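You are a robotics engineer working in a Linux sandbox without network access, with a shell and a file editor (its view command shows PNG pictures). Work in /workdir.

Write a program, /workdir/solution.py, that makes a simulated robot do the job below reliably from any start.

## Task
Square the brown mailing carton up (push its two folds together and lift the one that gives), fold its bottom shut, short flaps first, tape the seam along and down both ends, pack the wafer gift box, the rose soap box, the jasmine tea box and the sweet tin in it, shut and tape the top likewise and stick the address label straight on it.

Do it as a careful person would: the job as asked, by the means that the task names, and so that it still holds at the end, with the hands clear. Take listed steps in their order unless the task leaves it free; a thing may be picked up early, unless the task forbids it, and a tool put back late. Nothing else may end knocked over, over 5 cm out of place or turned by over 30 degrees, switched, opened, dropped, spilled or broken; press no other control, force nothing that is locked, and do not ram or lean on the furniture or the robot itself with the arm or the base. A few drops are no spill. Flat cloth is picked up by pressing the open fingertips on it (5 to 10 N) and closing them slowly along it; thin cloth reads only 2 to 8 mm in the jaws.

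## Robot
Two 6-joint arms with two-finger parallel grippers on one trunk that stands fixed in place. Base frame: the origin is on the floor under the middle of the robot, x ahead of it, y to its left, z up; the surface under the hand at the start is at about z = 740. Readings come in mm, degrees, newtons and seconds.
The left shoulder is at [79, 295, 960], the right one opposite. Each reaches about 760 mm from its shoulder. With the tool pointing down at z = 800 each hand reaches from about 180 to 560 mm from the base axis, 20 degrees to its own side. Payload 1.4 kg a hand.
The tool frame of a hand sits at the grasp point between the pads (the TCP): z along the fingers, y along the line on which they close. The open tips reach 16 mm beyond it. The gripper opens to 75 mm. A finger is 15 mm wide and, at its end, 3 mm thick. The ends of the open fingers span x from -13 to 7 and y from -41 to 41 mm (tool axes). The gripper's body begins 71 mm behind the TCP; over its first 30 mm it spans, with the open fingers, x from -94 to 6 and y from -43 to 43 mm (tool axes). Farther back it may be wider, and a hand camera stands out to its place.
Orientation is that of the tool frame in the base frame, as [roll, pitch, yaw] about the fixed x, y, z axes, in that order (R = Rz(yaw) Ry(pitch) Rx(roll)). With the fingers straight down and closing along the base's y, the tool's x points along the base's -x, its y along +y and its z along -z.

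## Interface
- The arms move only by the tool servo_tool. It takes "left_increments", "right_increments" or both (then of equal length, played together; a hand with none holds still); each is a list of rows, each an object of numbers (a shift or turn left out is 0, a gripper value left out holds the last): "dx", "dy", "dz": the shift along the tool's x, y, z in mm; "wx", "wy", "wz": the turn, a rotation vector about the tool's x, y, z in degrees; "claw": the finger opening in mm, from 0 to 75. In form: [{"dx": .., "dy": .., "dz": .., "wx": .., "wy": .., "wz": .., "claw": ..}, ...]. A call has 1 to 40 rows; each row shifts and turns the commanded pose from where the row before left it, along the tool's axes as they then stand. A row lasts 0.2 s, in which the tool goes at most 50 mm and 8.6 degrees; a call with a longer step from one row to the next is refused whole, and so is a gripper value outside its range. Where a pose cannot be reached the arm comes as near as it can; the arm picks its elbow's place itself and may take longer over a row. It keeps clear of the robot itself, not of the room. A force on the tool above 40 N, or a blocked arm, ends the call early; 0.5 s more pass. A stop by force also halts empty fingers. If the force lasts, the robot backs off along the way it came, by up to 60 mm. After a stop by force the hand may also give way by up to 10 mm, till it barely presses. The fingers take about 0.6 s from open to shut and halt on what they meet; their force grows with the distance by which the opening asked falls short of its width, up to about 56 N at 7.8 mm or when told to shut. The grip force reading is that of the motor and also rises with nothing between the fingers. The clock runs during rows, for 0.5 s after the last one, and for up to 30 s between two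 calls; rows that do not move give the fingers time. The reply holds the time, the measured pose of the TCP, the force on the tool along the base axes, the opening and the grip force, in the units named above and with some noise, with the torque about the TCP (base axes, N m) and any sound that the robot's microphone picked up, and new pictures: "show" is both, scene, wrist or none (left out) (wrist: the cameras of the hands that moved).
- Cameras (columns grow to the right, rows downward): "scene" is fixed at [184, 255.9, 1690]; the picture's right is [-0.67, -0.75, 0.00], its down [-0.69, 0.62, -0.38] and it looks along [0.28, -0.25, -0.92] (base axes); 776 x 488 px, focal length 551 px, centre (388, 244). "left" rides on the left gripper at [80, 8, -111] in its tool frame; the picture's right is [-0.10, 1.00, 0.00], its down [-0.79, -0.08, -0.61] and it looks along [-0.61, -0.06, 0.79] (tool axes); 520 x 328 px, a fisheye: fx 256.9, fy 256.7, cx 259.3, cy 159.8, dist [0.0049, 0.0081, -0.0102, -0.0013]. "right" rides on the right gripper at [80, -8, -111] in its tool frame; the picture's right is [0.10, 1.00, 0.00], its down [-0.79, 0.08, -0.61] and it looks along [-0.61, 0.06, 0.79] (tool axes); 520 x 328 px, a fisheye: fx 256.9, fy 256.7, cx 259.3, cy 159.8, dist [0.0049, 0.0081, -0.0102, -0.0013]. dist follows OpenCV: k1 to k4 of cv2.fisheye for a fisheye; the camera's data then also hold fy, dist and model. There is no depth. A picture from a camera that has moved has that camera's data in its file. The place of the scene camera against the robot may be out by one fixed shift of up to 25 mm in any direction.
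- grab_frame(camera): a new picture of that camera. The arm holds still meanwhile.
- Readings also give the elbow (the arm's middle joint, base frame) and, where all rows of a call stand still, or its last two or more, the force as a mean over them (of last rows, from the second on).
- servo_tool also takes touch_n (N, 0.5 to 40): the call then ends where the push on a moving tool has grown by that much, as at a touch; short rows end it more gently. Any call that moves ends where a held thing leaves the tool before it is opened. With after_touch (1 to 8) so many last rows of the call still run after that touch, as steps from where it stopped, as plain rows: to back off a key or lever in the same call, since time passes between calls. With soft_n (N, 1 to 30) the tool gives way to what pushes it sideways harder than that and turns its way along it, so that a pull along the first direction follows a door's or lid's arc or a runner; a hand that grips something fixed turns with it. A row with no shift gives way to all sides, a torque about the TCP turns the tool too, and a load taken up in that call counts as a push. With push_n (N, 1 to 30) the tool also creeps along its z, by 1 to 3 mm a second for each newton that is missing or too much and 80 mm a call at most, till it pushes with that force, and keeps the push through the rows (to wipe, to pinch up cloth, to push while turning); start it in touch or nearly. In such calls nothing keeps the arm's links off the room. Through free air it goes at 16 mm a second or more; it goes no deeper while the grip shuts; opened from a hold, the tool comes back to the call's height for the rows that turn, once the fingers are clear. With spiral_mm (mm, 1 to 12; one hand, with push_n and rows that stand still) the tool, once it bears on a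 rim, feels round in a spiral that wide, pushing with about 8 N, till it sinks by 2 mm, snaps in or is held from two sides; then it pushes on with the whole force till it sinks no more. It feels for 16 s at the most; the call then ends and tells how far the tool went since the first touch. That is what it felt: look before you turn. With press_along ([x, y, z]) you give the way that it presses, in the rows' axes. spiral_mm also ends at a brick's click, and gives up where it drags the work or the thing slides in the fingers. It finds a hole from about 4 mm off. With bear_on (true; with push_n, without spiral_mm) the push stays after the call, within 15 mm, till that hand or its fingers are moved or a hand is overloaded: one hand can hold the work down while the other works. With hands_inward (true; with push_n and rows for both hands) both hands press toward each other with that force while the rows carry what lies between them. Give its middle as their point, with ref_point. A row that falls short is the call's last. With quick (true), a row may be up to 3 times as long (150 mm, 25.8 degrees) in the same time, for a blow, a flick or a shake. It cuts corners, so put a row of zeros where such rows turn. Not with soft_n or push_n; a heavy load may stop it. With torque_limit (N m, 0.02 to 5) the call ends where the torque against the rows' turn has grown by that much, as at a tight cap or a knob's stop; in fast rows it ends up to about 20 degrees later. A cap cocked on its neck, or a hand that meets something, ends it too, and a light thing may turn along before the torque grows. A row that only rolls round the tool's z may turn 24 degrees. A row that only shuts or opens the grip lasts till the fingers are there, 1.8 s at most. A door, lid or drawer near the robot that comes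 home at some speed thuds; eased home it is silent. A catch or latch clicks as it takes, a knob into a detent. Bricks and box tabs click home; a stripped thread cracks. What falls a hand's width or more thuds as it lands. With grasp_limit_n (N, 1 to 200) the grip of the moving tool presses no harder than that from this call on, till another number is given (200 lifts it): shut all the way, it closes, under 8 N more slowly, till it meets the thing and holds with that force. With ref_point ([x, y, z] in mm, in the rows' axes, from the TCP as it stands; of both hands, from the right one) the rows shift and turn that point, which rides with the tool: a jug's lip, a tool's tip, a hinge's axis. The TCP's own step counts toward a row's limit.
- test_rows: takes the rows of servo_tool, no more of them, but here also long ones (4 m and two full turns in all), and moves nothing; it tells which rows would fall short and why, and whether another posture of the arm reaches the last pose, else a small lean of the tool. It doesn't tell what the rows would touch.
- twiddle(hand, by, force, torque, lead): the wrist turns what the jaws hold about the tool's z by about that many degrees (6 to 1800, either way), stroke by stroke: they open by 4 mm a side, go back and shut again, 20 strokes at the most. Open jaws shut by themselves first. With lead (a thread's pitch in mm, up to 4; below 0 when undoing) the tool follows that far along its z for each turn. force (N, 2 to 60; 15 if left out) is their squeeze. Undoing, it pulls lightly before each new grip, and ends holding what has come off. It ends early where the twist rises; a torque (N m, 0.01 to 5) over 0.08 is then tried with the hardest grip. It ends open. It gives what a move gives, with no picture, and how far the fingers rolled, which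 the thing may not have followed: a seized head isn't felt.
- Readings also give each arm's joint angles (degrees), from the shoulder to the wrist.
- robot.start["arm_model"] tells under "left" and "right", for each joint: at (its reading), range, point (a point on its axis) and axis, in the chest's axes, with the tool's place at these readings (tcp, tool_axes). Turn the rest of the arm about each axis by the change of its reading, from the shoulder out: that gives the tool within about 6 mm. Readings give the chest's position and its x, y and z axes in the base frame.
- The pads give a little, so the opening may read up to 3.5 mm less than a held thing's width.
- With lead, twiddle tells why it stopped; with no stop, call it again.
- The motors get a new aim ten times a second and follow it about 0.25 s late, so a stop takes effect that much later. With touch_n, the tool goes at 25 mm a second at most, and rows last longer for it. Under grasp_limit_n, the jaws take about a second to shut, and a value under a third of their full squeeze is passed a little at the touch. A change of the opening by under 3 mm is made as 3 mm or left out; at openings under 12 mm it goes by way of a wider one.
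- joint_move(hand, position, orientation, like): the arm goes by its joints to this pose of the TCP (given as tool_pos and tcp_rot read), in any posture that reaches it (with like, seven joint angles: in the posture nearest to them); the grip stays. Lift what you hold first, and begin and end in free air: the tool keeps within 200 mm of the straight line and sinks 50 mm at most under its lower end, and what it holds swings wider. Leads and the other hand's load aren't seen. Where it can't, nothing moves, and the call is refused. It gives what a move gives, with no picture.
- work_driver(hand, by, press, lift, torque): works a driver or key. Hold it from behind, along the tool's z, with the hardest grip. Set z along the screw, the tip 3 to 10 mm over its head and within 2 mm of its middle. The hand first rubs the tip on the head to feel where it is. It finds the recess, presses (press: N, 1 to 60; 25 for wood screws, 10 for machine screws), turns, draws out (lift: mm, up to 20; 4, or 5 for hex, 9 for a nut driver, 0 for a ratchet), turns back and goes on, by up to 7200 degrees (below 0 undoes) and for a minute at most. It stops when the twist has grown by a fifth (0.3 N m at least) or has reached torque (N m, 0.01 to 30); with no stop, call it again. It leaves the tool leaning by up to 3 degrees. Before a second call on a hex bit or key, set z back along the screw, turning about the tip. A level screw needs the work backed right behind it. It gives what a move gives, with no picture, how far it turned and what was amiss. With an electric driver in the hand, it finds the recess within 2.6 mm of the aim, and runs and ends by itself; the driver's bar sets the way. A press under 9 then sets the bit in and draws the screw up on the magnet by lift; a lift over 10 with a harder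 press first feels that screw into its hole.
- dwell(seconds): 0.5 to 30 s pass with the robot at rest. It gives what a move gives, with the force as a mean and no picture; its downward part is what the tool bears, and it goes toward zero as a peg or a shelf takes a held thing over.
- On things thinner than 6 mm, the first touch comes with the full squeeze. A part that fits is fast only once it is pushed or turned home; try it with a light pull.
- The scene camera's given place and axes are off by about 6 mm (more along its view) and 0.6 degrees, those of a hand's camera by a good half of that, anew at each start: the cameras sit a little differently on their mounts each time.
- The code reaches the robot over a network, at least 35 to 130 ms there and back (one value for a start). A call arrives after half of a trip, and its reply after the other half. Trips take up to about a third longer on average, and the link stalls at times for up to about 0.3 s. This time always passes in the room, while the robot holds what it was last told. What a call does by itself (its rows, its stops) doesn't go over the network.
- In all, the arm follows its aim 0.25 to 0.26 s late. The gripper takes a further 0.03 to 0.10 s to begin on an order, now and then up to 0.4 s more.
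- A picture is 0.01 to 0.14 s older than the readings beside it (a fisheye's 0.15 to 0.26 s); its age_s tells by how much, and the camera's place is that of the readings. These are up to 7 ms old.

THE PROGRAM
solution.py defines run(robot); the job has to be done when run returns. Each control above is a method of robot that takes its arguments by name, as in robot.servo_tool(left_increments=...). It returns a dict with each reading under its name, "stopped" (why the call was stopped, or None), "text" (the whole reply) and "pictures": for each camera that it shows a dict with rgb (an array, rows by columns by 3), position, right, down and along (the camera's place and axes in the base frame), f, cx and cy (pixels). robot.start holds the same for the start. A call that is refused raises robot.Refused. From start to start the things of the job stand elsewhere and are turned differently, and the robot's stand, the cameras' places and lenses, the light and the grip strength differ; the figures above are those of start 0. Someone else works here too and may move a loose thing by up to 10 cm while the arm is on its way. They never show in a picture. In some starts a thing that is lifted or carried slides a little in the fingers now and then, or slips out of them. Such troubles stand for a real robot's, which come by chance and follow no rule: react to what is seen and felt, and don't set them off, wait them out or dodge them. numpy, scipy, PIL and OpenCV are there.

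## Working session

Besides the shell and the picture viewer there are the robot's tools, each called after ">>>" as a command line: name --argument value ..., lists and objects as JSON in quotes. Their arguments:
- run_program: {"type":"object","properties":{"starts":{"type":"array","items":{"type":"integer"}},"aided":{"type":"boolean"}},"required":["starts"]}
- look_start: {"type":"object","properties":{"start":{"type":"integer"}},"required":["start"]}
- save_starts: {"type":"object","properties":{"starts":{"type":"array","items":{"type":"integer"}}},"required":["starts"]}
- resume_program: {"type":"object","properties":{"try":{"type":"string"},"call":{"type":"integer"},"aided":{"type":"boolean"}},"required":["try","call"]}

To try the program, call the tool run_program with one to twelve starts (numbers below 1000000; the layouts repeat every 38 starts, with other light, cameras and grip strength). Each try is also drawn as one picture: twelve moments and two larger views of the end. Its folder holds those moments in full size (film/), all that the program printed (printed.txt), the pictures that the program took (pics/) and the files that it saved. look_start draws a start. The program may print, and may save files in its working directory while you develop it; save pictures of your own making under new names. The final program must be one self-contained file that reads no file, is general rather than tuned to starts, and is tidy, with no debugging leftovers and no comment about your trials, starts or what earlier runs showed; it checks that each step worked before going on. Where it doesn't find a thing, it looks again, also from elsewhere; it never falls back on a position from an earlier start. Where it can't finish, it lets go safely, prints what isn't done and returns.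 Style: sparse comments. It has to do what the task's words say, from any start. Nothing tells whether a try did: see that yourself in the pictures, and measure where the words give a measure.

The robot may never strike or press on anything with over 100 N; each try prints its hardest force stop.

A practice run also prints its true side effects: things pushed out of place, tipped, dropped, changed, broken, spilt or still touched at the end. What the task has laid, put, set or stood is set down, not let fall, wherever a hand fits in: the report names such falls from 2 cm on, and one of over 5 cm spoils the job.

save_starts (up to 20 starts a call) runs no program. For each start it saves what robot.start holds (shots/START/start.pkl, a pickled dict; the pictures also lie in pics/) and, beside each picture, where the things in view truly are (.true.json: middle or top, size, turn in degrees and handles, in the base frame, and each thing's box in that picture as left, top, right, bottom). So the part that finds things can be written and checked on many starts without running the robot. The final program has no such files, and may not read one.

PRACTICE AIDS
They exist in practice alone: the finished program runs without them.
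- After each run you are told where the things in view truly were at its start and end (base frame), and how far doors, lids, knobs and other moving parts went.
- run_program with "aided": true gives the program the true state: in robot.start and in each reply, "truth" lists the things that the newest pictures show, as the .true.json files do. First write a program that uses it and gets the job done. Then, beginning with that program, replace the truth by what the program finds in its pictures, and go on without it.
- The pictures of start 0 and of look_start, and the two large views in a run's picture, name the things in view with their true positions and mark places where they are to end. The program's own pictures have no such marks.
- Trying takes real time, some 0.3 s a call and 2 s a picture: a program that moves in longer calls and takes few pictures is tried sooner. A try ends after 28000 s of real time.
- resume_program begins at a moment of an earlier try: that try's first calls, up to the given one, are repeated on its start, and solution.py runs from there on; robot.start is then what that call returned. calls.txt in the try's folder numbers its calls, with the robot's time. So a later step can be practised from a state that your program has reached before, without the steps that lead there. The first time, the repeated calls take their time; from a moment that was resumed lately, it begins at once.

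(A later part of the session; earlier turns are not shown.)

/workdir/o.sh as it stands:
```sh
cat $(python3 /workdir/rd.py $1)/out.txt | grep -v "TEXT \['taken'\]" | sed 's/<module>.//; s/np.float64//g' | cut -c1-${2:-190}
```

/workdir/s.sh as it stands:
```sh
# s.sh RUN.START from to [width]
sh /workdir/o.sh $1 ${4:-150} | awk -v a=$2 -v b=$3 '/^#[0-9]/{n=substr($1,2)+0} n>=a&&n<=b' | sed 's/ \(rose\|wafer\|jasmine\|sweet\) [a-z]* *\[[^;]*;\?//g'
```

```bash
cd /workdir && sh s.sh 092.269 140 185 170 | head -90
```

```text
#140 steps/square_up l t 233.9 [397  36 756] e [-1 -8 10] F [0.7 0.9 4.9] op 2.6
#140 steps/square_up r t 233.9 [ 324 -372  759] e [-8  2  8] F [ 0.7 -1.1  7.2] op 15.2
#141 steps/square_up l t 235.9 [394  16 757] e [-1  8  3] F [-0.6  3.5  1.9] op 2.6
#141 steps/square_up r t 235.9 [ 328 -356  759] e [ -8 -15   2] F [-0.8 -6.3  6.5] op 15.2
#142 steps/square_up l t 238.5 [394  14 757] e [  6  53 -20] F [ 2.  13.4  2.6] op 1.5
#142 steps/square_up r t 238.5 [ 331 -330  835] e [ -6 -47 -10] F [ -3.7 -14.7   5.6] op 14.3
level {'left': (-0.4314799186657865), 'right': (-0.7000185079874655)} gave 29.206080207196806
#143 steps/square_up l t 240.8 [390 -48 758] e [ 5  9 -8] F [1.1 2.5 0. ] op 2.6
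#143 steps/square_up r t 240.8 [ 341 -270  902] e [-7 -1  3] F [ 0.9 -1.2  2.2] op 15.4
#144 square_up/break_creases r t 242.0 [ 343 -260  902] e [-9 -1 -3] F [ 0.2 -2.1  1. ] op 44.2
#145 square_up/break_creases r t 243.4 [ 345 -247  887] e [-5  3 12] F [-0.4 -2.   5.5] op 44.4
#146 square_up/break_creases l t 245.1 [395  -4 802] e [-3 -4 -6] F [-0.5  0.3 -0.2] op 2.9
#147 park/travel l t 248.3 [294 418 975] e [-6 -2 -5] F [ 0.2 -0.9  0.8] op 75.0
#148 square_up/break_creases r t 254.8 [ 356 -166  863] e [ -8 -10  19] F [-1.7 -6.3 13.1] op 44.0
#149 square_up/break_creases r t 257.8 [ 344 -266  939] e [-6  1 -2] F [-0.6  0.3 -0.6] op 44.2
=== 2 square_up [] round at call 149
=== 2 square_up [] done at call 149
#150 park/travel r t 259.4 [ 297 -420  975] e [-3  0 -5] F [ 0.5  0.5 -0.8] op 75.0
    T bbf=0 btf=0 bw=90 rbf=0 rtf=0 rw=89 c inside [ 327 -137  818] -100.0 ;
    T bbf=0 btf=0 bw=90 rbf=0 rtf=0 rw=89 c inside [ 327 -137  818] -100.0 ;
    T bbf=0 btf=0 bw=90 rbf=0 rtf=0 rw=89 c inside [ 327 -137  818] -100.0 ;
   carton [(588, 0.82, 127, 0)] [ 373 -144] -10 [0 0 0 0 0]
   chose stand the carton up 8.0 (0 25 58 left) (6, 0.0s)
#154 stand_up/travel l t 265.0 [ 224 -122  970] e [-2 -3  4] F [ 0.9 -0.7  1.9] op 60.1
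    T bbf=0 btf=0 bw=90 fbf=0 lbf=1 lw=89 rbf=0 rtf=0 rw=89 c inside [ 327 -137  818] -100.0 ; jasmine
   moved? 1856
=== TROUBLE in stand_up: the carton is not where it was [confirm] at call 155 (no readings)
#156 let_go/let_go r t 265.9 [ 295 -420  973] e [-3 -2 -3] F [ 2.3 -2.2  0.8] op 75.0
#157 let_go/let_go l t 266.8 [ 225 -123  968] e [-2 -3  2] F [ 0.3 -0.2  1.3] op 60.1
   chose back off 34.7 T(220,-101,1043,24) (1, 0.0s)
#158 let_go/let_go l t 268.6 [ 218 -104 1044] e [-2 -2  0] F [ 0.7  1.1 -1.4] op 60.1
#159 park/travel l t 273.6 [291 419 977] e [-9 -1 -3] F [-0.3 -1.1 -0.4] op 75.0
#160 park/travel r t 274.6 [ 296 -421  977] e [-4 -1 -3] F [-2.   2.1 -0.9] op 75.0
=== 3 stand_up ['bottom'] round at call 162
    T bbf=0 btf=0 bw=90 rbf=0 rtf=0 rw=89 c inside [ 327 -137  818] -100.0 ;
    T bbf=0 btf=0 bw=90 rbf=0 rtf=0 rw=89 c inside [ 327 -137  818] -100.0 ;
    T bbf=0 btf=0 bw=90 fbf=0 rbf=0 rtf=0 rw=89
   carton [(585, 0.81, 126, 0)] [ 373 -144] -10 [ 0 -1  0  0  0]
   chose stand the carton up 8.0 (0 25 58 left) (6, 0.0s)
#166 stand_up/travel l t 281.8 [ 225 -121  972] e [-2 -1  6] F [ 0.  -0.3  2.2] op 60.1
    T bbf=0 btf=0 bw=90 fbf=0 lbf=1 ltf=1 lw=89 rbf=0 rtf=0 rw=89 sw
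   moved? 2044
#168 steps/stand_up l t 284.0 [ 261 -128  912] e [-3 -1  5] F [-0.7  1.4  0.4] op 60.1
#169 stand_up/grip l t 285.2 [ 263 -134  928] e [ 0 -8 20] F [-0.1  0.6  1.2] op 2.9
#170 steps/stand_up l t 289.8 [ 452 -110 1008] e [-4  0 -2] F [-5.1  3.3 -4. ] op 2.6
#171 steps/stand_up l t 291.6 [ 454 -115  992] e [-2 -4 16] F [ 4.5 -2.1  5.5] op 2.6
#172 stand_up/grip l t 293.2 [ 455 -114  992] e [-2 -4 17] F [ 1.  -0.9  0.6] op 54.6
#173 steps/stand_up l t 294.6 [ 452 -112 1018] e [ 0 -1  1] F [ 2.4 -1.6  0. ] op 54.6
=== 3 stand_up ['bottom'] round at call 173
#174 park/travel l t 298.8 [291 420 977] e [-9  0 -3] F [0.4 0.3 0. ] op 74.6
    T bbf=-3 fbf=0 ftf=1 rbf=0 rtf=0 rw=84 c inside [ 378 -110  911] -81.0 ;
    T bbf=-3 fbf=0 ftf=1 rbf=0 rtf=0 rw=84 c inside [ 378 -110  911] -81.0 ;
    T bbf=-3 bw=95 fbf=0 ftf=1 rbf=0 rtf=0 rw=84
   carton [(648, 0.8, 114, 0), (68, 0.13, 90, 1)] [ 382 -114] 8 [-5  0  1 -1  1]
=== 3 stand_up ['bottom'] done at call 177 (no readings)
   carton [(648, 0.81, 114, 0), (640, 0.8, 110, 2), (590, 0.79, 109, 7)] [ 382 -114] 8 [-5  0  1 -1  4]
   chose fold the short flaps 8.1 15 (2, 0.0s)
#178 fold_short/travel r t 303.8 [ 360 -220 1020] e [0 3 0] F [ 0.3 -1.3  0.1] op 70.0
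#179 fold_short/travel l t 306.9 [ 324  -12 1024] e [-3 -1  4] F [ 2.3 -3.2  2.6] op 69.5
    T bbf=-3 bw=95 fbf=0 ftf=1 lbf=1 ltf=1 lw=84 rbf=0 rtf=0 rw=84 s
   moved? 5434
=== TROUBLE in seal: the carton is not where it was [fold_short/confirm] at call 180 (no readings)
#181 let_go/let_go r t 307.9 [ 360 -220 1019] e [0 2 1] F [-0.1  0.1 -0.6] op 70.0
   chose back off 15.8 T(348,-222,1108,-176) (1, 0.0s)
#182 let_go/let_go r t 309.6 [ 350 -222 1110] e [1 1 1] F [-1.   0.2 -2.9] op 70.0
#183 let_go/let_go l t 310.5 [ 324  -11 1024] e [-2 -1  3] F [-1.   0.9 -1.7] op 69.5
   chose back off 3.7 T(312,-11,1080,-176) (2, 0.0s)
#184 let_go/let_go l t 311.9 [ 310  -10 1082] e [-2  2  1] F [0.5 0.8 0.8] op 69.5
#185 park/travel l t 314.9 [292 420 977] e [-8  0 -3] F [0.7 0.8 0.6] op 74.6
```

```bash
cd /workdir && cat src/carton.py
```

```text
# ---------------------------------------------------------------- making up the carton

WORK_YAW = 20
LOOSE = (8, 10, 10, 10, 10)
FOLDS = ((0, 0, 0, 0), (0, 85, 0, 85), (0, 85, 0, 0), (0, 0, 0, 85), (0, 85, 0, 35), (0, 35, 0, 85),
         (35, 88, 0, 88), (0, 88, 45, 88), (45, 88, 45, 88))
FLAT_MIDDLE = vec(0, -HALF_W, 0)


def shut_carton(end):
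    """It is given better odds, since a tape's edges look like those of half-open flaps."""
    shape = carton_shape(end, (90,) * 4, (2, 6, 1, 6, 1))
    shape.odds = 1.6
    return shape


class Folder(Bench):
    """Erects the carton, folds its flaps and turns it."""

    flat_spot = doubted = None

    def find_spot(self):
        """A place within good reach of both hands where the carton can be turned round."""
        circle = rz(np.arange(0, 360, 15))[:, :, 0]

        def rate(p):
            room = min(self.elbow_room(p[None], "flat carton", *LIES) - 135, self.eyes.on_table(p + 90 * circle))
            stretch = max(norm(p[:2] - (60, 300)) - 545, 0)
            crowd = sum(self.room.gap(p[None], 135, self.room.solids.keys() - {name}) < 0 for name in GOODS)
            off_middle = norm((p[:2] - (410, -50)) * (1, 0.6))
            return np.interp(room, (-100, 0, 12, 35), (-400, 0, 12, 19)) - 3 * crowd - 0.12 * off_middle - 0.2 * stretch

        x, y, _ = max(vec(*product(range(330, 500, 10), range(-260, 80, 10), [TABLE])), key=rate)
        self.spot = placed(x, y, np.interp(y, (-150, -80), (0, WORK_YAW)))

    def find_flat_spot(self):
        """A place for the flat carton where both hands get at its folds. The way there is kept free."""
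        F = self.eyes.places["flat carton"]
        things = {name: self.footprint(name, T) for name, T in self.eyes.places.items() if name != "flat carton"}

        def needed(G):
            return [block(G, (-30, -325, -50), (100, 210, 50))] + [
                block(blend(F, G, s), (-127, -255, -50), (127, 105, 50)) for s in (0.5, 1)]

        def cost(G):
            blocks = needed(G)
            gaps = {name: min(block_gap(b, points).min() for b in blocks) for name, points in things.items()}
            overhang = -self.eyes.on_table(apply(G, [(-75, 125, 0), (-75, -275, 0)]))
            overlap = max(0, overhang, 5 - gaps["feeder"], 5 - gaps.get("leaflet", 5))
            return (norm((apply(G, FLAT_MIDDLE) - (405, -70, TABLE)) * (1, 0.6, 1)) + 3 * abs(heading(G))
                    + 30 * sum(gaps[name] < 0 for name in GOODS) + 20 * overlap)

        grid = product(range(315, 481, 15), range(-310, 31, 20), (0, -8, 8, -16))
        self.flat_spot = min((placed(*p) @ pose(-FLAT_MIDDLE) for p in grid), key=cost)
        if cost(F) < cost(self.flat_spot) + 45:
            self.flat_spot = F
        behind_carton = block(pose(self.spot[:3, 3]), (0, -65, -50), (180, 55, 50))
        self.reserved = needed(self.flat_spot) + [behind_carton]

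    def slide_flat(self):
        """Drags the flat carton to its place under the fingertips."""
        arms = self.arms

        def paths(option):
            x, (y, spread), leans = option
            ways = {}
            for h, lean in zip(HANDS, leans):
                finger = tips(FLAT_MIDDLE + (x, y + spread * SIDE[h], 10), down(0, lean, -20 * SIDE[h]))
                T = blend(F, self.flat_spot, np.linspace(0, 1, 6)) @ finger
                way = (T[-1] - T[0])[:3, 3]
                way /= max(norm(way), 10)
                ways[h] = np.array([raised(T[0], 45), raised(T[0], 6), pressing(h, T[0], -5 * UP),
                                    *(pressing(h, shifted(P, 7 * way), 2.5 * way - 5 * UP) for P in T),
                                    pressing(h, T[-1], -4 * UP), raised(T[-1], 45)])
            return ways

        for _ in range(4):
            self.park(*HANDS)
            F = self.look("flat carton")
            if near(F @ pose(FLAT_MIDDLE), self.flat_spot @ pose(FLAT_MIDDLE), 12, 4):
                return
            ways = paths(choose(product((0, 40, 80, -40, 105), ((0, 95), (60, 95), (-60, 95), (90, 70)), ((8, 8), (25, 25), (18, -5))),
                                lambda o: arms.ease_both(paths(o), ("table", "flat carton"), 0), "slide the carton"))
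            for h in HANDS:
                arms.travel(h, ways[h][0], claw=0)
            for part in (np.s_[1:3], np.s_[3:-2], np.s_[-2:]):
                arms.move({h: ways[h][part] for h in HANDS}, speed=60, rest=1)
            self.note("flat carton", self.flat_spot)
        self.park(*HANDS)
        self.look("flat carton")

    def packing_spot(self):
        """The work spot, with the carton's long side facing the right shoulder."""
        x, y = self.spot[:2, 3]
        return placed(x, y, atan(y + 300, x - 60) - 3)

    def carton(self, *shapes):
        """Looks at the carton with the hands out of the way."""
        self.note("carton", self.eyes.places["carton"], *shapes)
        self.park(*HANDS)
        return self.look("carton")

    def confirm(self):
        """Makes sure that the carton is still there when the hands arrive. A full look since the last doubt overrules this one."""
        S = self.eyes.places["carton"]
        if self.eyes.carton_moved() and (self.doubted is None or not near(S, self.doubted, 8, 4)):
            self.doubted = S
            raise Trouble("the carton is not where it was")

    def let_go(self):
        """Leaves room for flaps that spring up."""
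        if "carton" in self.eyes.places and self.eyes.shapes["carton"].angles[1] > 70:
            self.room.solids["carton"] += carton_shape(self.eyes.shapes["carton"].end, FOLDS[-1]).blocks(self.eyes.places["carton"])
        super().let_go()

    def flaps(self, end):
        """How far the far, left, near and right flaps are folded in."""
        shape = self.eyes.shapes["carton"]
        self.carton(shape, shut_carton(end), *(carton_shape(end, a, LOOSE, shape.angles[0]) for a in FOLDS))
        return self.eyes.shapes["carton"].angles[1:]

    def square_up(self):
        """The carton only gives if the fingertips push level with its creases, so the jaws are opened to suit."""
        arms = self.arms
        fold = {LEFT: HALF_L, RIGHT: -HALF_L - 2 * HALF_W}
        crease = {LEFT: 3.5, RIGHT: 8.0}
        level = dict.fromkeys(HANDS, 0.0)
        slide = np.clip(self.flat_spot[1, 3] + 230, 0, 70)

        def opening(h, style):
            return max(crease[h] / sin(style[1]) - 6, 0)

        def finger(h, style, inward, z=0, angle=0):
            (x, roll, lean), r, late = style, opening(h, style) / 2 + 3, max(angle - 30, 0) / 60
            inward, roll = inward + SIDE[h] * slide * late, roll + (38 - roll) * late
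            if h == RIGHT:
                inward, z = inward + 2 * HALF_W * (1 - cos(angle)), z + 2 * HALF_W * sin(angle) - angle / 6
            elif late:
                z += 4
            at = (x, fold[h] - SIDE[h] * (inward - r * cos(roll)), level[h] + z + r * sin(roll))
            return F @ tips(at, down(0, lean * late, -SIDE[h] * roll))

        def pushing(h, inward, angle, force):
            T = finger(h, style[h], inward, 0, angle)
            return pressing(h, T, -SIDE[h] * force * F[:3, 1] - 2 * UP * (angle <= 30 * (h == LEFT)))

        def rate(h, style):
            poses = [finger(h, style, -14), finger(h, style, 5), finger(h, style, 0, 0, 90)]
            room = arms.ease(h, poses, ("table", "flat carton"), opening(h, style), other=False)
            return min(room, 8) - 0.1 * abs(style[1] - 22) - 0.05 * abs(style[2])

        def styles(x):
            return {h: max(product([x], (16, 22, 30), (0, 15, -15)), key=lambda s: rate(h, s)) for h in HANDS}

        def span():
            return (arms.at(LEFT) - arms.at(RIGHT))[:3, 3] @ F[:3, 1]

        if "carton" in self.eyes.places:
            return True
        for _ in range(4):
            F = planned = self.eyes.places["flat carton"]
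            style = choose(map(styles, (0, 15, -15, 30, -30)), lambda s: min(rate(h, s[h]) for h in HANDS), "get at the folds", 4)
            for h in HANDS:
                arms.travel(h, finger(h, style[h], -14, 60), claw=opening(h, style[h]), rest=1)
            F = self.look("flat carton")
            if near(F, planned, 15, 5) and all(near(arms.aim[h], finger(h, style[h], -14, 60), 40, 10) for h in HANDS):
                break
        arms.move({h: [finger(h, style[h], -14, z) for z in (50, 12)] for h in HANDS})
        arms.move({h: pressing(h, finger(h, style[h], -14, -2), -3 * UP) for h in HANDS}, speed=40, rest=1)
        level = {h: (arms.at(h) - finger(h, style[h], 0))[2, 3] for h in HANDS}
        arms.move({h: [pushing(h, 0, 0, 0), pushing(h, 10, 0, 2)] for h in HANDS}, speed=40, rest=1)
        flat = span()
        arms.move({h: [pushing(h, 5, a, n) for a, n in ((10, 5), (22, 9), (30, 13))] for h in HANDS}, speed=70, rest=1)
        print('level', level, 'gave', flat - span())
        if flat - span() < 21:
            arms.move({h: [pushing(h, 0, 0, 0), finger(h, style[h], -14, 60)] for h in HANDS}, speed=70)
            raise Trouble("the carton did not give")
        arms.move({h: [pushing(h, 3, a, n) for a, n in ((45, 8), (60, 5), (75, 4), (90, 3))] for h in HANDS}, speed=70)
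        self.forget("flat carton")
        self.reserved = []
        self.note("carton", F @ pose((0, -slide, 0)), carton_shape("lying"))
        self.break_creases(style[RIGHT][0], style[RIGHT][2], level[RIGHT])

    def break_creases(self, x, lean, level):
        """Presses the opened carton over the other way, so that it springs back to square."""
        arms, F = self.arms, self.eyes.places["carton"]

        def corner(angle, force, above=0):
            roll = np.interp(angle, (90, 135), (35, 14))
            y = -HALF_L - 2 * HALF_W * cos(angle) + 38 - 24 * cos(roll)
            z = level + 2 * BOARD + 2 * HALF_W * sin(angle) - 22 * sin(roll) + above
            return pressing(RIGHT, F @ tips((x, y, z), down(0, lean, roll)), force * (0.25 * sin(angle) ** 4 * F[:3, 1] - UP))

        arms.go(RIGHT, corner(88, 0, 8), claw=44, speed=60, rest=1)
        arms.go(RIGHT, [corner(90, 5), corner(94, 11)], speed=60)
        arms.go(LEFT, shifted(arms.at(LEFT), F[:3, :3] @ vec(0, 45, 50)), speed=80)
        self.note("carton", F, carton_shape("lying", shear=10))
        self.park(LEFT)
        arms.go(RIGHT, [corner(a, n) for a, n in ((108, 11), (122, 10), (135, 9))], speed=70, rest=20)
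        arms.go(RIGHT, [corner(a, n) for a, n in ((128, 5), (115, 4), (100, 2), (90, 0))] + [corner(85, 0, 45)], speed=90)
        self.note("carton", F, carton_shape("lying", leeway=(15, 1, 1, 1, 1)))

    def stand_up(self, end):
        """Takes the lying carton by its upper near flap, and stands it on its far end at the work spot."""
        arms, F = self.arms, self.carton()
        lying, standing = self.eyes.shapes["carton"], carton_shape(end, leeway=(15, 3, 3, 3, 3))
        if lying.end == end:
            return True
        heel = vec(RIM[end] - WALL / 2, 0, 0)
        spot = self.spot if end == "bottom" else self.packing_spot()
        upright = spot @ pose((-OUT_W, 0, 0), ry(90)) @ pose(-heel)
        shear = lying.angles[0]

        def pinch(body, bend, slant, y, out=0):
            z = vec(cos(slant), sin(slant), 0)
            hinge = body @ pose((-WALL / 2, y + 2 * HALF_W * sin(shear), 2 * HALF_W * cos(shear) + 1.5 * BOARD), ry(bend))
            return hinge @ pose((-58 - out, 0, 0), axes(z, np.sign(slant) * np.cross(z, UP)))

        def path(steep, slant, y):
            first, last = pinch(F, steep, slant, y), pinch(upright, 0, slant, y)
            poses = []
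            for s, lift in zip((0, 0.15, 0.3, 0.5, 0.7, 0.85, 1), (15, 15, 20, 30, 35, 35, 35)):
                bend = max(steep - 90 * s, 3)
                yaw = s * wrap(heading(spot) - heading(F))
                T = pinch(F @ pose(UP * lift, rz(yaw)) @ about(heel, ry(90 * s)), bend, slant, y)
                T[:2, 3] = blend(first, last, s)[:2, 3]
                poses.append(T)
            return poses + [last]

        def entry(steep, slant, y):
            T = pose(pinch(F, 0, slant, y)[:3, 3], pinch(F, steep, slant, y)[:3, :3])
            return [shifted(T, F[:3, :3] @ vec(x, 0, z)) for x, z in ((-40, 70), (-40, 16), (-3, 12))]

        def leave(_, slant, y):
            return pose(pinch(upright, -2, slant, y, 42)[:3, 3], pinch(upright, -30, slant, y)[:3, :3])

        def rate(option):
            y, steep, slant, hand = option
            way = steep, -SIDE[hand] * slant, y
            return arms.ease(hand, entry(*way) + path(*way) + [leave(*way)], ("carton",), 60, other=False)

        y, steep, slant, hand = choose(product((0, -20, 20), (25, 35, 45), (45, 32, 58), (RIGHT, LEFT)), rate, "stand the carton up", 4)
        way = steep, -SIDE[hand] * slant, y
        self.make_way(hand, entry(*way) + path(*way))
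        arms.travel(hand, entry(*way)[0], claw=60)
        self.confirm()
        arms.go(hand, entry(*way)[1:], speed=70)
        if not 0.8 < arms.grip(hand, 0) < 9:
            arms.go(hand, entry(*way)[::-1], claw=60, speed=70)
            raise Trouble("the flap is not in the fingers")
        self.note("carton", F, lying, standing)
        arms.go(hand, path(*way)[:-1], speed=120, turn=25)
        arms.go(hand, path(*way)[-1], speed=40, rest=1)
        arms.grip(hand, 55)
        arms.go(hand, leave(*way), speed=120)
        self.note("carton", spot, standing, lying)

    def fold_short(self, end):
        """Both hands pinch the short flaps to square the carton, then push them far enough in that they stay level.
        If the carton slides, one finger comes too near its hinge and lags; both then try again farther along."""
        arms, S = self.arms, self.eyes.places["carton"]
        hinge, deepest = RIM[end] - BOARD, 148 if end == "bottom" else 140
        shear = self.eyes.shapes["carton"].angles[0]

        def finger(h, lean, angle, opening, frame=self.spot, shear=0):
            roll, r = np.interp(angle, (0, 45), (0, 20)), 50
            out = BOARD / 2 + np.interp(opening, (0, 8), (0, BOARD / 2))
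            at = (-28, SIDE[h] * (HALF_L - r * sin(angle) + out * cos(angle)) - 28 * sin(shear), hinge + r * cos(angle) + out * sin(angle))
            return frame @ tips(at, down(shear, lean, -SIDE[h] * roll)) @ pose((0, -SIDE[h] * opening / 2, 0))

        def folding(h, angle, force):
            return pressing(h, finger(h, lean, angle, 30, S), force * (S[:3, :3] @ vec(0, -SIDE[h] * cos(angle), -sin(angle))))

        def above(h, lean):
            return raised(finger(h, lean + 20 * (end == "bottom"), 0, 0, S, shear), 44)

        def rate(lean):
            return arms.ease_both({h: np.array([above(h, lean)] + [finger(h, lean, a, 30) for a in (0, 30, 60, 90, deepest)])
                                   for h in HANDS}, ("carton",), 30)

        lean = choose((10, 15, 20, 25, 30, 0), rate, "fold the short flaps")
        for h in (RIGHT, LEFT):
            arms.travel(h, above(h, lean), claw=70)
        self.confirm()
        arms.move({h: finger(h, lean, 0, 0, S, shear) for h in HANDS}, speed=100)
        arms.move(dict(arms.aim), claw=0)
        if max(map(arms.opening, HANDS)) > 0.8:
            S = self.spot
        arms.move({h: finger(h, lean, 0, 0, S) for h in HANDS}, speed=70, rest=1)
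        self.note("carton", S, carton_shape(end, (0, 85, 0, 85), LOOSE))
        arms.move({h: finger(h, lean, 0, 20, S) for h in HANDS}, claw=30, rest=2)
        stages = (8, 4), (18, 8), (35, 9), (60, 8), (90, 7), (115, 7), (135, 7), (deepest, 7)
        for first in (0, 3, 3):
            arms.move({h: [folding(h, *stage) for stage in stages[first:]] for h in HANDS}, speed=50, rest=40)
            lag = (arms.at(RIGHT) - arms.at(LEFT))[2, 3]
            print('   lag', lag)
            if abs(lag) < 30:
                break
            S = S @ pose((0, 12 * np.sign(lag), 0))
            arms.move({h: [finger(h, lean, a, 30, S) for a in (100, 45)] for h in HANDS}, speed=100)
        arms.move({h: [finger(h, lean, 100, 30, S), raised(finger(h, lean + 20, 60, 30, S), 80)] for h in HANDS}, speed=120)

    def fold_long(self, end):
        """The long flaps jam on short ones that stand proud, so the right hand keeps those down till the left one
        has turned the far flap well over them. The left hand then steadies the carton, and ends holding both flaps."""
        arms, S = self.arms, self.eyes.places["carton"]
        far, close = (min(a, 58) * (a > 10) for a in self.eyes.shapes["carton"].angles[1::2])
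        along = {LEFT: 85, RIGHT: 35}

        def finger(h, angle, roll, opening, r=54, inward=0, downward=0, lean=50):
            x, z = HALF_W - r * sin(angle) + BOARD * cos(angle), RIM[end] + r * cos(angle) + BOARD * sin(angle)
            T = S @ pose((SIDE[h] * x, along[h], z), ry(-roll)) @ tips((-SIDE[h] * opening / 2, 0, 6), down(-90 * SIDE[h], lean))
            return pressing(h, T, S[:3, :3] @ vec(-SIDE[h] * inward, -SIDE[h] * 0.3 * inward, -downward))

        def folding(angle, roll, opening, force):
            return shifted(finger(LEFT, angle, roll, opening, 54, force * cos(angle), force * sin(angle)), -1.1 * force * S[:3, 1])

        def twisting(lean, angle, inward=0, downward=4.5):
            T = finger(LEFT, angle, angle, BOARD, 52, inward, 0, lean)
            return pressing(LEFT, T, -downward * UP, apply(inv(T) @ S, (0, 60, RIM[end])))

        def astride(h, opening, force):
            T = shifted(finger(h, 90, 0, opening, HALF_W - opening / 2), -15 * S[:3, 1])
            return [raised(T, 16), pressing(h, T, -force * UP)]

        def pushing(lean, far, aim, force, lag=0, opening=30):
            r, way = np.interp(aim, (30, 50, 90), (54, 50, 42)), aim - 0.6 * lag
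            return {LEFT: twisting(lean, far, force * cos(way), 1.5),
                    RIGHT: finger(RIGHT, aim, 15, opening, r, force * cos(way), force * sin(way))}

        def push_flat(angle):
            """A flap that stalls is caught on a short flap or on the left finger; the far flap goes down or up to free it."""
            force, lag, stalls = 8.5 - angle / 12, 0, 0
            while angle < 68:
                aim, last = min(angle + 25, 90), angle
                arms.move(pushing(lean, 60 if stalls % 2 and angle < 42 else 46, aim, force, lag), speed=70, turn=25)
                angle = max(atan(tip(RIGHT, 17)[0] - shift() + HALF_W, tip(RIGHT, 17)[2]) + 6, 0)
                print('   near flap', int(angle), round(force), stalls, int(shift()))
                force, lag = min(force + 0.1 * (aim - angle), 13), np.clip(aim - angle, 0, 25)
                stalls += angle < last + 8
                if stalls > 4:
                    raise Trouble("the long flaps jam")
            for far, opening in ((50, 30), (60, 14)):
                arms.move(pushing(lean, far, 90, 10, 0, opening), claw={RIGHT: opening}, speed=70, turn=25)

        def holding(roll):
            return S @ tips([(-32, 0, RIM[end] + 100), (-46, 0, RIM[end] - 14)], down(0, vec(25, 14), roll))

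        def rate(option):
            lean, roll = option
            stages = [{LEFT: np.array([twisting(lean, a, 0, 0) for a in (0, 45)]), RIGHT: holding(roll)}]
            return min(arms.ease_both(poses, ("carton",), 30) for poses in stages + [pushing(lean, 55, a, 8) for a in (25, 60, 90)])

        def tip(h, y=0):
            return apply(inv(S) @ arms.at(h), (-2, y, 16)) - RIM[end] * UP

        def shift():
            return tip(LEFT)[0] + 57 * arms.at(LEFT)[2, 1] - HALF_W

        lean, roll = choose(product((66, 62, 57, 52), (0, 5)), rate, "fold the long flaps", 2)
        pinch, hold = twisting(lean, far, 0, 0), holding(roll)
        arms.travel(LEFT, pinch @ pose(-50 * UP), claw=50 - far / 4)
        self.confirm()
        arms.go(LEFT, pinch, speed=80)
        if not 0.8 < arms.grip(LEFT, 0) < 9:
            raise Trouble("the flap is not in the fingers")
        if max(far, close) < 35:
            arms.go(LEFT, twisting(lean, 0, 0, 0), speed=60, turn=25)
            arms.travel(RIGHT, hold[0], claw=75)
            arms.go(RIGHT, hold[1], speed=120)
            arms.go(LEFT, [twisting(lean, a) for a in (5, 20, 33, 45)], speed=60, turn=25)
            arms.go(RIGHT, hold[0], speed=150)
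        else:
            arms.go(LEFT, twisting(lean, 45, 0, 1), speed=60, turn=25)
        print('   far flap', arms.opening(LEFT), tip(LEFT))
        if arms.opening(LEFT) > 10:
            arms.go(LEFT, pinch, speed=60, turn=25)
            raise Trouble("the far flap jams")
        arms.travel(RIGHT, raised(finger(RIGHT, 0, 15, BOARD), 45), claw=50)
        arms.go(RIGHT, finger(RIGHT, 0, 15, BOARD), speed=100)
        arms.go(RIGHT, [finger(RIGHT, a, 15, 30) for a in (0, close)], claw=30, speed=30)
        push_flat(close)
        offset = shift() - tip(RIGHT)[0]
        pic('scene')
        arms.go(LEFT, [folding(62, 50, 32, 6.5), folding(66, 12, 32, 7)], claw=32, speed=80)
        arms.go(LEFT, [folding(angle, 0, 52, force) for angle, force in ((70, 8), (78, 12), (88, 13))], claw=52, speed=60, rest=10)
        pic('scene')
        print('   shifted', tip(RIGHT)[0] + offset)
        S, level = S @ pose((np.clip(tip(RIGHT)[0] + offset, -20, 10), 0, 0)), tip(RIGHT, 9)[2]
        arms.go(RIGHT, raised(finger(RIGHT, 90, 15, 14, 42), 14), speed=100)
        arms.go(RIGHT, astride(RIGHT, 26, 12), claw=26, speed=80, rest=5)
        proud = tip(RIGHT)[2] - level
        print('   proud', proud)
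        pic('scene')
        arms.go(LEFT, [raised(finger(LEFT, 90, 0, 52), 8), *astride(LEFT, 46, 14)], claw=46, speed=80, rest=3)
        away = astride(RIGHT, 26, 0)[0]
        arms.go(RIGHT, [away, shifted(away, S[:3, :3] @ vec(0, -70, 50))], speed=100)
        pic('scene')
        self.note("carton", S, shut_carton(end))
        if abs(tip(LEFT)[2] - 7) > 13 or proud > 7:
            raise Trouble("the long flaps are not down")

    def squeeze(self, middles, leans, half, force, roll, wide=0, hover=70):
        """Both hands' paths for pressing on opposite walls while the middle between them moves."""
        paths = {}
        for h in HANDS:
            def finger(k, out=0):
                return middles[k] @ tips((0, SIDE[h] * (half + 3 + out), 0), down(0, leans[h][k], -SIDE[h] * roll))

            pressed = [pressing(h, finger(k), -SIDE[h] * force * T[:3, 1]) for k, T in enumerate(middles)]
            paths[h] = np.array([raised(finger(0, 20 + wide), hover), finger(0, 20 + wide), finger(0, 3), *pressed,
                                 finger(-1, 20), raised(finger(-1, 30), 25)])
        return paths

    def carry(self, paths):
        for h in HANDS:
            self.arms.travel(h, paths[h][0], claw=0)
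        self.confirm()
        self.arms.move({h: p[1] for h, p in paths.items()}, speed=120)
        self.arms.move({h: p[2:-2] for h, p in paths.items()}, speed=70, turn=30, rest=1)
        self.arms.move({h: p[-2:] for h, p in paths.items()}, speed=120)

    def turn(self, yaw):
        """Turns the carton at the work spot till it heads that way. A squeeze sets it square to the fingers."""
        for _ in range(8):
            S, shape = self.carton(), self.eyes.shapes["carton"]
            height = min(RIM[shape.end] - 30, 135)
            roll, hover = (22, 70) if shape.angles[1] > 70 else (35, 115)
            wanted = wrap(yaw - heading(S) - 30) + 30
            if abs(wanted) < 12 and near(S, self.spot, 35, 360):
                self.note("carton", S @ pose(R=rz(180 * (cos(yaw) < 0))))
                return True

            def stroke(option):
                _, line, first, last, half, lean = option
                lines = np.linspace(first, last, 8)
                middles = pose(np.linspace(S[:3, 3], self.spot[:3, 3], 8) + height * UP, rz(lines))
                leans = {h: lean[h == RIGHT] - 0.45 * SIDE[h] * lines for h in HANDS}
                return self.squeeze(middles, leans, half, 7, roll, (half + 25) / cos(first - line) - half - 25, hover)

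            options = set()
            for quarter, limit, lean in product(range(4), (46, 40, 34, 28, 18), ((8, 8), (15, 25), (25, 15), (30, 38))):
                line = wrap(heading(S) + 90 * quarter)
                first, last = np.clip((line, line + wanted), -limit, limit)
                miss = abs(line + wanted - last)
                if abs(first - line) < (36 if quarter % 2 else 28) and miss < max(abs(wanted) - 10, 8):
                    options.add((miss + 0.1 * abs(line) + sum(lean), line, first, last, OUT_W if quarter % 2 else OUT_L, lean))
            option = choose(sorted(options), lambda o: self.arms.ease_both(stroke(o), ("carton",), 0), "turn the carton", 3)
            self.carry(stroke(option))
            self.note("carton", pose(self.spot[:3, 3], rz(option[3] - option[1]) @ S[:3, :3]))
        raise Trouble("the carton will not turn")

    def tip_over(self):
        """Lifts the carton by the near top corners of its ends, so that it swings, and lays it on its far side."""
        self.carton()
        if self.eyes.shapes["carton"].end != "bottom":
            return True
        self.turn(WORK_YAW)
        S = self.eyes.places["carton"]
        outcomes = carton_shape("tipped"), carton_shape("top"), shut_carton("bottom")
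        pivot, edge = vec(-56, 0, 146), vec(OUT_W, 0, 0)
        tilts, lifts = vec(0, 8, 20, 35, 50, 62, 75, 90), (0, 3, 6, 10, 10, 2, 0, 0)

        def swing(option):
            leans, yaw, back = option
            goal = pose(self.spot[:3, 3], rz(yaw)) @ pose((-back, 0, 0))
            middles = [blend(S, goal, min(tilt / 50, 1)) @ pose(apply(about(edge, ry(tilt)), pivot) + lift * UP)
                       for tilt, lift in zip(tilts, lifts)]
            leans = dict.fromkeys(HANDS, np.interp(tilts, (0, 50, 90), leans))
            return self.squeeze(middles, leans, OUT_L, 9, 28), goal @ pose((OUT_W + HALF_TUBE, 0, 0))

        paths, lying = swing(choose(product(((30, -10, 0), (25, 0, 10), (20, 10, 20)), (15, 0, -15, -30), (170,)),
                                    lambda o: self.arms.ease_both(swing(o)[0], ("carton",), 0), "turn the carton over"))
        self.note("carton", S, *outcomes[::-1])
        self.carry(paths)
        self.note("carton", lying, *outcomes)
```

```bash
cd /workdir && cat src/job.py src/tape.py src/label.py src/pack.py
```

```text
# ---------------------------------------------------------------- the job

class Job(Labeller):
    """Each step looks first, and gives True once nothing is left for it to do."""

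    def make_room(self):
        def cost(T):
            later = self.gun_cost(T) if name == "gun" else self.good_cost(name, T)
            return worry(self.out_of_way(name, T), 0) + np.minimum(later, 0.6)

        for name in LIES.keys() - self.eyes.places.keys():
            self.look(name)
        self.find_spot()
        self.find_flat_spot()
        for name in LIES:
            if self.eyes.shapes[name].tipped is not None or self.out_of_way(name, self.eyes.places[name]) < -2:
                self.bring(name, cost)
        self.slide_flat()
        return True

    def change_sides(self):
        return self.turn(heading(self.packing_spot()) + 180)

    def clear_off(self):
        self.park(*HANDS)
        return True

    def steps(self):
        packing = [("packing the " + name, self.pack, name) for name in GOODS]
        return [("finding the things", self.survey), ("making room", self.make_room),
                ("squaring the carton up", self.square_up), ("standing it on end", self.stand_up, "bottom"),
                ("shutting and taping its bottom", self.seal, "bottom"),
                ("turning it over", self.tip_over), ("standing it on its bottom", self.stand_up, "top"),
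                *packing[:2], ("turning it round", self.change_sides), *packing[2:],
                ("shutting and taping its top", self.seal, "top"), ("sticking the label on", self.label),
                ("putting the tape gun back", self.return_gun), ("taking the hands away", self.clear_off)]

    def finish(self, what, step, *args):
        for _ in range(14):
            try:
                if step(*args):
                    return True
            except Exception as trouble:
                print("While %s: %s." % (what, trouble))
                self.let_go()
        return False


def run(robot):
    job = Job(robot)
    steps = job.steps()
    while steps and job.finish(*steps[0]):
        del steps[0]
    if steps:
        job.let_go()
        print("Not done: %s." % ", ".join(step[0] for step in steps))


# ---------------------------------------------------------------- taping

TAPING_GRIP = pose(HANDLE, down(180, -20))
PRESS, DRAG = 7.5, 1.0
TINT = 0.025


def gun_at(S, x, y, z, angle):
    """The gun upright over the seam with its roller's middle at x, y, z and its handle raised by angle."""
    return S @ pose((x, y, z), rx(angle) @ vec((0, 0, -1), (-1, 0, 0), (0, 1, 0))) @ pose(-ROLLER)


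class Taper(Folder):
    """Works the tape gun with the right hand, while the left one holds the carton."""

    misses, aside = 0, 0

    def gun_cost(self, T):
        """How badly the gun lies here for the grip that taping needs."""
        return worry(self.grip_ease("gun", RIGHT, raised(T @ TAPING_GRIP, 8)), 10) / 4 + worry(self.out_of_way("gun", T), 0)

    def return_gun(self):
        def cost(T):
            miss = inv(self.homes["gun"]) @ T
            return np.where((norm(miss[:, :3, 3]) < 20) & (miss[:, 0, 0] > cos(10)), 0, np.inf)

        if "gun" in self.homes:
            self.look_round()
            self.bring("gun", cost)
        return True

    def take_gun(self):
        for _ in range(4):
            if self.eyes.shapes["gun"].tipped is None and self.gun_cost(self.eyes.places["gun"]) < np.inf:
                if self.pick("gun", RIGHT, TAPING_GRIP):
                    return
        raise Trouble("the tape gun cannot be taken where it lies")

    def roller(self, y, z, angle=88, inward=0, downward=0):
        S, grip = self.eyes.places["carton"], self.arms.load[RIGHT]["grip"]
        T = gun_at(S, self.aside, y, z, angle) @ grip
        return pressing(RIGHT, T, inward * S[:3, 1] - downward * UP, apply(inv(grip), ROLLER))

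    def roller_at(self):
        return apply(inv(self.eyes.places["carton"]) @ self.arms.at(RIGHT) @ inv(self.arms.load[RIGHT]["grip"]), ROLLER)

    def roll(self, path, speed=50, **options):
        """Leads the gun along, and counts how often the tape is heard to run."""
        self.arms.go(RIGHT, path, speed=speed, **options)
        return (self.arms.reading.get("heard") or "").count("rip")

    def cut(self, y, top):
        self.roll([self.roller(y, top + 12, 95), self.roller(y - 60, top + 105, 105)], 150)
        if "snap" not in (self.arms.reading.get("heard") or ""):
            self.roll(self.roller(y - 120, top + 105, 105), 150)

    def tack(self, end):
        """A short strip holds the flaps shut, which frees the left hand. Till it takes, the aim goes to either side in turn."""
        arms, top = self.arms, RIM[end] + 14
        self.take_gun()
        for aside, press in ((1, PRESS + 0.5), (-11, PRESS + 1.5), (12, PRESS + 2.5)):
            self.aside = aside
            arms.travel(RIGHT, self.roller(-97, top + 45))
            runs = self.roll([self.roller(-97, top + 5), self.roller(-97, top, 88, 0, press)], rest=1)
            runs += self.roll([self.roller(y, top, 88, DRAG, press) for y in (-80, -55, -30)])
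            self.cut(-30, top)
            if runs >= 2:
                return arms.go(LEFT, shifted(arms.at(LEFT), 60 * UP + 40 * self.eyes.places["carton"][:3, 1]), speed=100)
        raise Trouble("the tape did not take")

    def tape(self, end):
        """Runs a strip up the right end and along the seam, while the left hand braces the other end."""
        arms, S = self.arms, self.eyes.places["carton"]
        rim, top, wall = RIM[end], RIM[end] + 14, -OUT_L - 12

        def brace(lean, out=0, above=0):
            return S @ tips((0, OUT_L + out - 30 * cos(25), rim + BOARD + above - 30 * sin(25)), down(0, lean, -25))

        def both(*stages, **options):
            arms.move({RIGHT: [self.roller(y, z, 92, n) for y, z, n in stages],
                       LEFT: [pressing(LEFT, brace(lean), -9 * UP - 0.7 * n * S[:3, 1]) for y, z, n in stages]}, **options)

        if not arms.load[RIGHT]:
            self.take_gun()
        self.aside = (1, 1, 1, -10, 11)[self.misses % 5]
        arms.travel(RIGHT, self.roller(wall - 35, rim - 20, 92))
        lean = choose((0, 12, 24), lambda l: arms.ease(LEFT, [brace(l), brace(l, 14, 50)], ("carton",), 60), "brace the carton")
        arms.travel(LEFT, brace(lean, 14, 50), claw=60)
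        self.confirm()
        self.misses += 1
        arms.move({LEFT: [brace(lean, 14, 5), pressing(LEFT, brace(lean, 8), -5 * UP)],
                   RIGHT: self.roller(wall - 20, rim - 68, 92)}, speed=70)
        both((wall - 4, rim - 68, 0), (wall, rim - 68, 5.5), speed=60, rest=1)
        both(*[(wall, z, 5.5) for z in (rim - 48, rim - 28, rim - 6)], speed=40)
        edge = self.roller_at()[1] + 4
        both((edge - 8, rim + 2, 3), (edge - 4, top + 12, DRAG), (edge + 6, top + 12, DRAG), speed=60, rest=1)
        self.roll([self.roller(edge + 6, top, 88, DRAG, n) for n in (0, PRESS)], 80)
        pic('scene')
        if self.roller_at()[2] < top - 12:
            raise Trouble("the roller did not get over the edge")
        along = self.roll([self.roller(y, top, 88, DRAG, PRESS) for y in (-70, -35, -10)])
        arms.go(LEFT, [brace(lean, 8), brace(lean, 20, 50)], speed=100)
        self.park(LEFT)
        along += self.roll([self.roller(y, top, 88, DRAG, PRESS) for y in (25, 60, edge + 200)])
        self.cut(edge + 200, top)
        print('runs', along)
        if along > 2:
            self.misses = 0
        self.put(RIGHT, arms.load[RIGHT]["taken"])

    def taped(self, end):
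        """Whether tape shows all down the right end, along the seam and down the left end. It is redder than the card."""
        def redness(view, track, xs):
            px = view.project(apply(self.eyes.places["carton"], vec(*track)[:, None] + np.outer(xs, (1, 0, 0))))
            seen = sample(view.clear, px)
            rgb = (sample(view.rgb, px) * seen[..., None]).sum(1) + 1e-6
            return np.where(seen.mean(1) > 0.2, np.log(rgb[:, 0] / rgb[:, 1]), np.nan)

        walls, seam = dict.fromkeys(HANDS, np.nan), np.nan
        for h in HANDS:
            track = [(0, SIDE[h] * OUT_L, RIM[end] - d) for d in (44, 33, 22, 11)] + [(0, y, RIM[end] + BOARD) for y in range(-99, 100, 18)]
            for place in (PARKED, *BESIDE):
                self.park(h, place=place)
                view = self.eyes.view(h)
                excess = redness(view, track, range(-14, 15, 2)) - redness(view, track, np.r_[-56:-33:3, 35:57:3])
                print('   tape', h, np.int_(np.nan_to_num(100 * excess, nan=-99)))
                walls[h], seam = np.fmax(walls[h], excess[:4]), np.fmax(seam, excess[4:])
                if np.all(walls[h] > TINT) or np.all(walls[h][1:] < TINT):
                    break
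        return np.all(walls[RIGHT] > TINT), np.all(seam > 2 * TINT), np.all(walls[LEFT] > TINT)

    def seal(self, end):
        """Does what comes next toward shutting and taping the upper end."""
        flaps = self.flaps(end)
        if min(flaps[1::2]) < 50 and max(flaps[::2]) < 25:
            if not near(self.eyes.places["carton"], self.spot, 50, 35):
                self.turn(heading(self.spot))
            return self.fold_short(end)
        shut = min(flaps[::2]) > 75
        right, seam, left = self.taped(end) if shut else (False,) * 3
        right = right and not self.misses
        if right and seam and left:
            return True
        self.look_round()
        self.turn(WORK_YAW + 180 * (right and not left))
        if self.bring("gun", self.gun_cost):
            self.turn(WORK_YAW)
        if not shut:
            self.fold_long(end)
            self.tack(end)
            if abs(self.aside) > 5:
                return self.put(RIGHT, self.arms.load[RIGHT]["taken"])
        self.tape(end)


# ---------------------------------------------------------------- labelling
# A label's frame lies in its middle, with x along it and away from the end that is gripped.

LABEL_ON_FEEDER = pose((-26, 0, 75.5))
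TAB, GAPE = 38.0, 58.0
LABEL = slab((-57.5, -38.5, -1), (57.5, 38.5, 0), "white", **TOP_ONLY)
LABEL_BEYOND_TAB = slab((-TAB / 2, -38.5, -1), (57.5, 38.5, 0), "white", only=(0, 1, 2), **TOP_ONLY)


def label_grip(tilt, slant, side, twist=0, share=1):
    """The fingers at the free corner on that side, which the lower one has bent up by a share of the tilt."""
    bend, lean = tilt * share, 50 + (tilt - 50) * share
    corner = vec(-TAB / 2 - TAB * cos(bend), side * (38 - 12 * share), TAB * sin(bend))
    R = rz(side * twist * (share - 1)) @ ry(lean - 90)
    return pose(corner, R) @ tips((GAPE / 2 * (1 - share), 0, -19), down(90 * side, slant))


class Labeller(Packer):
    """Takes the label from its feeder with the left hand, and sticks it on along the seam."""

    label_pressed = False

    def label_place(self):
        return self.eyes.places["carton"] @ pose((-22, 0, RIM["top"] + BOARD), rz(-90))

    def laying(self, slant, side):
        """The hand's way while the label settles from its far end on."""
        return [self.label_place() @ pose((50 * (1 - cos(a)), 0, 2 * TAB * sin(a) + z)) @ label_grip(45, slant, side)
                for a, z in ((52, 45), (52, 5), (35, 0), (18, 0), (0, -2))]

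    def label_near(self, L):
        """By how much the label lies off this place in x, y and angle, or None if it does not lie there."""
        views = [self.eyes.view(camera) for camera in ("scene", *HANDS)]
        off, count, share = fit(views, [LABEL], lambda x: (L @ pose((x[0], x[1], 1), rz(x[2])))[None], (0, 0, 0), (25, 25, 15))
        print('   label', off, count, share)
        return off if count > 15 and share > 0.55 else None

    def label_hold(self, slant, side):
        """The slant and the shift at which the label is seen to sit in the fingers, or None."""
        def place(x):
            return (self.arms.at(LEFT) @ inv(label_grip(x[1], x[0], side) @ pose(x[2:])))[None]

        views = [self.eyes.view(camera) for camera in ("scene", RIGHT)]
        x, count, share = fit(views, [LABEL_BEYOND_TAB], place, (slant, -10, 0, 0, 0), (20, 12, 8, 8, 8))
        print('   label held', x, count, share)
        return (x[0], x[2:] * (1, 0.7, 0.5)) if count > 15 and share > 0.65 else None

    def take_label(self):
        arms = self.arms

        def way(L, *style):
            under = raised(label_grip(*style, 0), -10)
            before, bending = under @ pose(-28 * UP), [label_grip(*style, share) for share in (0, 0.35, 0.7, 1)]
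            return L @ np.array([raised(before, 40), before, under, *bending, shifted(bending[-1], (15, 0, 90))])

        def plan(L):
            def rate(style):
                return min(arms.ease(LEFT, way(L, *style)[:5], ("feeder",), GAPE), arms.ease(LEFT, way(L, *style)[5:], ("feeder",), 15),
                           arms.ease(LEFT, self.laying(*style[1:3]), ("carton",), 0) + 5)

            styles = product((20, 35, 50, 65), (55, 68, 80), (-15, -30), (-1, 1))
            return choose([(tilt, slant, side, twist) for twist, tilt, slant, side in styles], rate, "take the label", 10)

        L = self.look("feeder") @ LABEL_ON_FEEDER
        if self.label_near(L) is None:
            raise Trouble("the label is not on its feeder")
        for _ in range(4):
            style = plan(L)
            arms.travel(LEFT, way(L, *style)[0], claw=GAPE, rest=1)
            L = self.look("feeder", ("scene", LEFT)) @ LABEL_ON_FEEDER
            above, before, *path, lifted = way(L, *style)
            if near(above, arms.aim[LEFT], 25, 20):
                break
        arms.settle(LEFT, before)
        path = shifted(np.array(path), (arms.aim[LEFT] - before)[:3, 3] * 0.7)
        arms.go(LEFT, path[:2], speed=50)
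        pic(LEFT)
        for T, share in zip(path[2:], (0.65, 0.3)):
            arms.go(LEFT, T, speed=50, turn=25, claw=GAPE * share)
            pic(LEFT)
        arms.go(LEFT, path[-1], claw=0, rest=4, grasp_limit_n=7)
        arms.grip(LEFT, 0, grasp_limit_n=200)
        pic(LEFT)
        arms.go(LEFT, lifted, speed=50)
        sheet = apply(inv(label_grip(0, *style[1:3])), list(product((-15, 15, 40), (-20, 20), [0])))
        arms.load[LEFT] = dict(name="label", balls=np.c_[sheet, np.full(6, 22)], weight=0, middle=(0, 0, 0), width=0, hold=style[1:3])

    def dab(self, x, y=0, force=6):
        T = self.label_place() @ tips((x, y, 0), down(90, 8, 22))
        return [raised(T, 14), pressing(RIGHT, T, -force * UP)]

    def lay_label(self):
        """The glue holds on to the finger too, so the right hand keeps the label down while the left one lets go."""
        arms, L, (slant, side) = self.arms, self.label_place(), self.arms.load[LEFT]["hold"]
        arms.travel(LEFT, self.laying(slant, side)[0], rest=3)
        self.confirm()
        hold = self.label_hold(slant, side)
        if hold is None:
            self.park(LEFT)
            if self.label_near(self.eyes.places["feeder"] @ LABEL_ON_FEEDER) is not None:
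                arms.load[LEFT] = None
                raise Trouble("the label did not come off its feeder")
        slant, shift = hold or (slant, (0, 0, 0))
        path = self.laying(slant, side) @ pose(shift)
        arms.travel(LEFT, path[0])
        arms.go(LEFT, path[1:], speed=50, rest=1)
        arms.load[LEFT] = None
        arms.travel(RIGHT, raised(self.dab(22)[0], 25), claw=0)
        arms.go(RIGHT, self.dab(22, 0, 10), speed=60, rest=1)
        arms.grip(LEFT, 14)
        arms.go(LEFT, [shifted(path[-1], L[:3, :3] @ vec(x, 0, z)) for x, z in ((-25, -6), (-70, 0))], speed=40)
        arms.go(LEFT, raised(arms.aim[LEFT], 50))
        arms.go(RIGHT, self.dab(22)[0], speed=80)

    def press_label(self, off=(0, 0)):
        spots = [(47, 0), (9, 0), (-9, 0), (-28, 0), (-46, 0), *product((-42, 0, 42), (-25, 25))]
        self.arms.travel(RIGHT, raised(self.dab(*spots[0])[0], 10), claw=0)
        for spot in spots:
            above, pressed = self.dab(*np.add(spot, off[:2]))
            self.arms.go(RIGHT, [above, pressed, pressed, pressed, pressed, above], speed=80)
        self.arms.go(RIGHT, raised(above, 40))
        self.label_pressed = True

    def label(self):
        self.turn(WORK_YAW + 11)
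        off = None if self.arms.load[LEFT] else self.label_near(self.label_place())
        if off is None:
            if not self.arms.load[LEFT]:
                self.take_label()
            self.lay_label()
            self.press_label()
        elif not self.label_pressed:
            self.press_label(off)
        elif abs(off[2]) > 6:
            raise Trouble("the label is askew")
        else:
            return True


# ---------------------------------------------------------------- packing

# Side (left, right), and how far along the seam the good and the fingers are from the carton's middle.
SLOTS = {"wafer gift box": (1, 50, 43), "rose soap box": (-1, 64, 48),
         "jasmine tea box": (1, 58, 46), "sweet tin": (-1, 48, 48)}


class Packer(Taper):
    """Puts the goods into the open carton with the right hand, whose wrist only fits in along the far wall."""

    def packing_grip(self, name, yaw):
        """The hand only fits into the carton with its camera's side raised."""
        _, middle, fingers = SLOTS[name]
        return pose(R=rz(yaw)) @ tips((middle - fingers, 0, GOODS[name][2] - 15), down(0, -fingers / 2.05))

    def packing_eases(self, name, T):
        return self.grip_ease(name, RIGHT, T[..., None, :, :] @ self.packing_grip(name, LIES[name][0].turns))

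    def good_cost(self, name, T):
        """How badly a good lies here for being taken straight into the carton."""
        return worry(self.packing_eases(name, T).max(-1))

    def way_in(self, name):
        """From above the carton's middle, where the flaps leave most room, down to the good's place."""
        def path(tilt):
            side, y, _ = SLOTS[name]
            x, y, z, roll = vec((tilt, y - 20, 205, tilt), (tilt, y - 17, 150, 0.7 * tilt), (5, y - 10, 100, 4),
                                (24, y - 5, 72, 17), (36, y, 54, 20), (36, y, 17, 22)).T
            return self.eyes.places["carton"] @ pose(np.c_[x, side * y, z], ry(-roll)) @ self.packing_grip(name, -90 * side)

        return choose(map(path, (8, 14, 20)), lambda way: self.arms.ease(RIGHT, way, ("carton",)), "reach into the carton")

    def inside(self, name):
        """Whether a patch of the good's colour shows in the carton, from afar or else from above either end."""
        points = apply(self.eyes.places["carton"], np.mgrid[-70:71:5, -100:101:5, 35:36].T[0])
        for slot in (None, *list(SLOTS)[:2]):
            if slot:
                self.arms.travel(RIGHT, self.way_in(slot)[0], claw=75, rest=1)
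            shown = self.eyes.view(RIGHT if slot else "scene").evidence(GOODS[name][3], points)
            print('   inside', name, slot, ndimage.uniform_filter(shown, 5, mode="constant").max())
            if ndimage.uniform_filter(shown, 5, mode="constant").max() > 0.65:
                return True
        self.park(RIGHT)
        return False

    def pack(self, name):
        arms = self.arms
        self.look_round()
        if name not in self.eyes.places:
            self.carton()
            if self.inside(name):
                return True
            self.look(name)
        self.bring(name, lambda T: self.good_cost(name, T))
        self.turn(heading(self.packing_spot()))
        path, eases = self.way_in(name), self.packing_eases(name, self.eyes.places[name])
        if eases.max() < -4 or not self.pick(name, RIGHT, self.packing_grip(name, LIES[name][0].turns[eases.argmax()])):
            return False
        arms.travel(RIGHT, path[0])
        self.confirm()
        with suppress(Trouble):
            arms.go(RIGHT, path[1:-1], speed=90)
            arms.go(RIGHT, path[-1], speed=60, rest=1)
        print('   at', (inv(self.eyes.places["carton"]) @ arms.at(RIGHT))[:3, 3], 'for', (inv(self.eyes.places["carton"]) @ path[-1])[:3, 3])
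        pic('scene', RIGHT)
        height = arms.at(RIGHT)[2, 3]
        if height < path[-1, 2, 3] + 48:
            arms.load[RIGHT] = None
            arms.grip(RIGHT, GOODS[name][1] + 7)
        arms.go(RIGHT, [T for T in path[:0:-1] if T[2, 3] > height + 5] + [path[0]], speed=120)
        if arms.load[RIGHT]:
            raise Trouble("the %s does not go in" % name)
```

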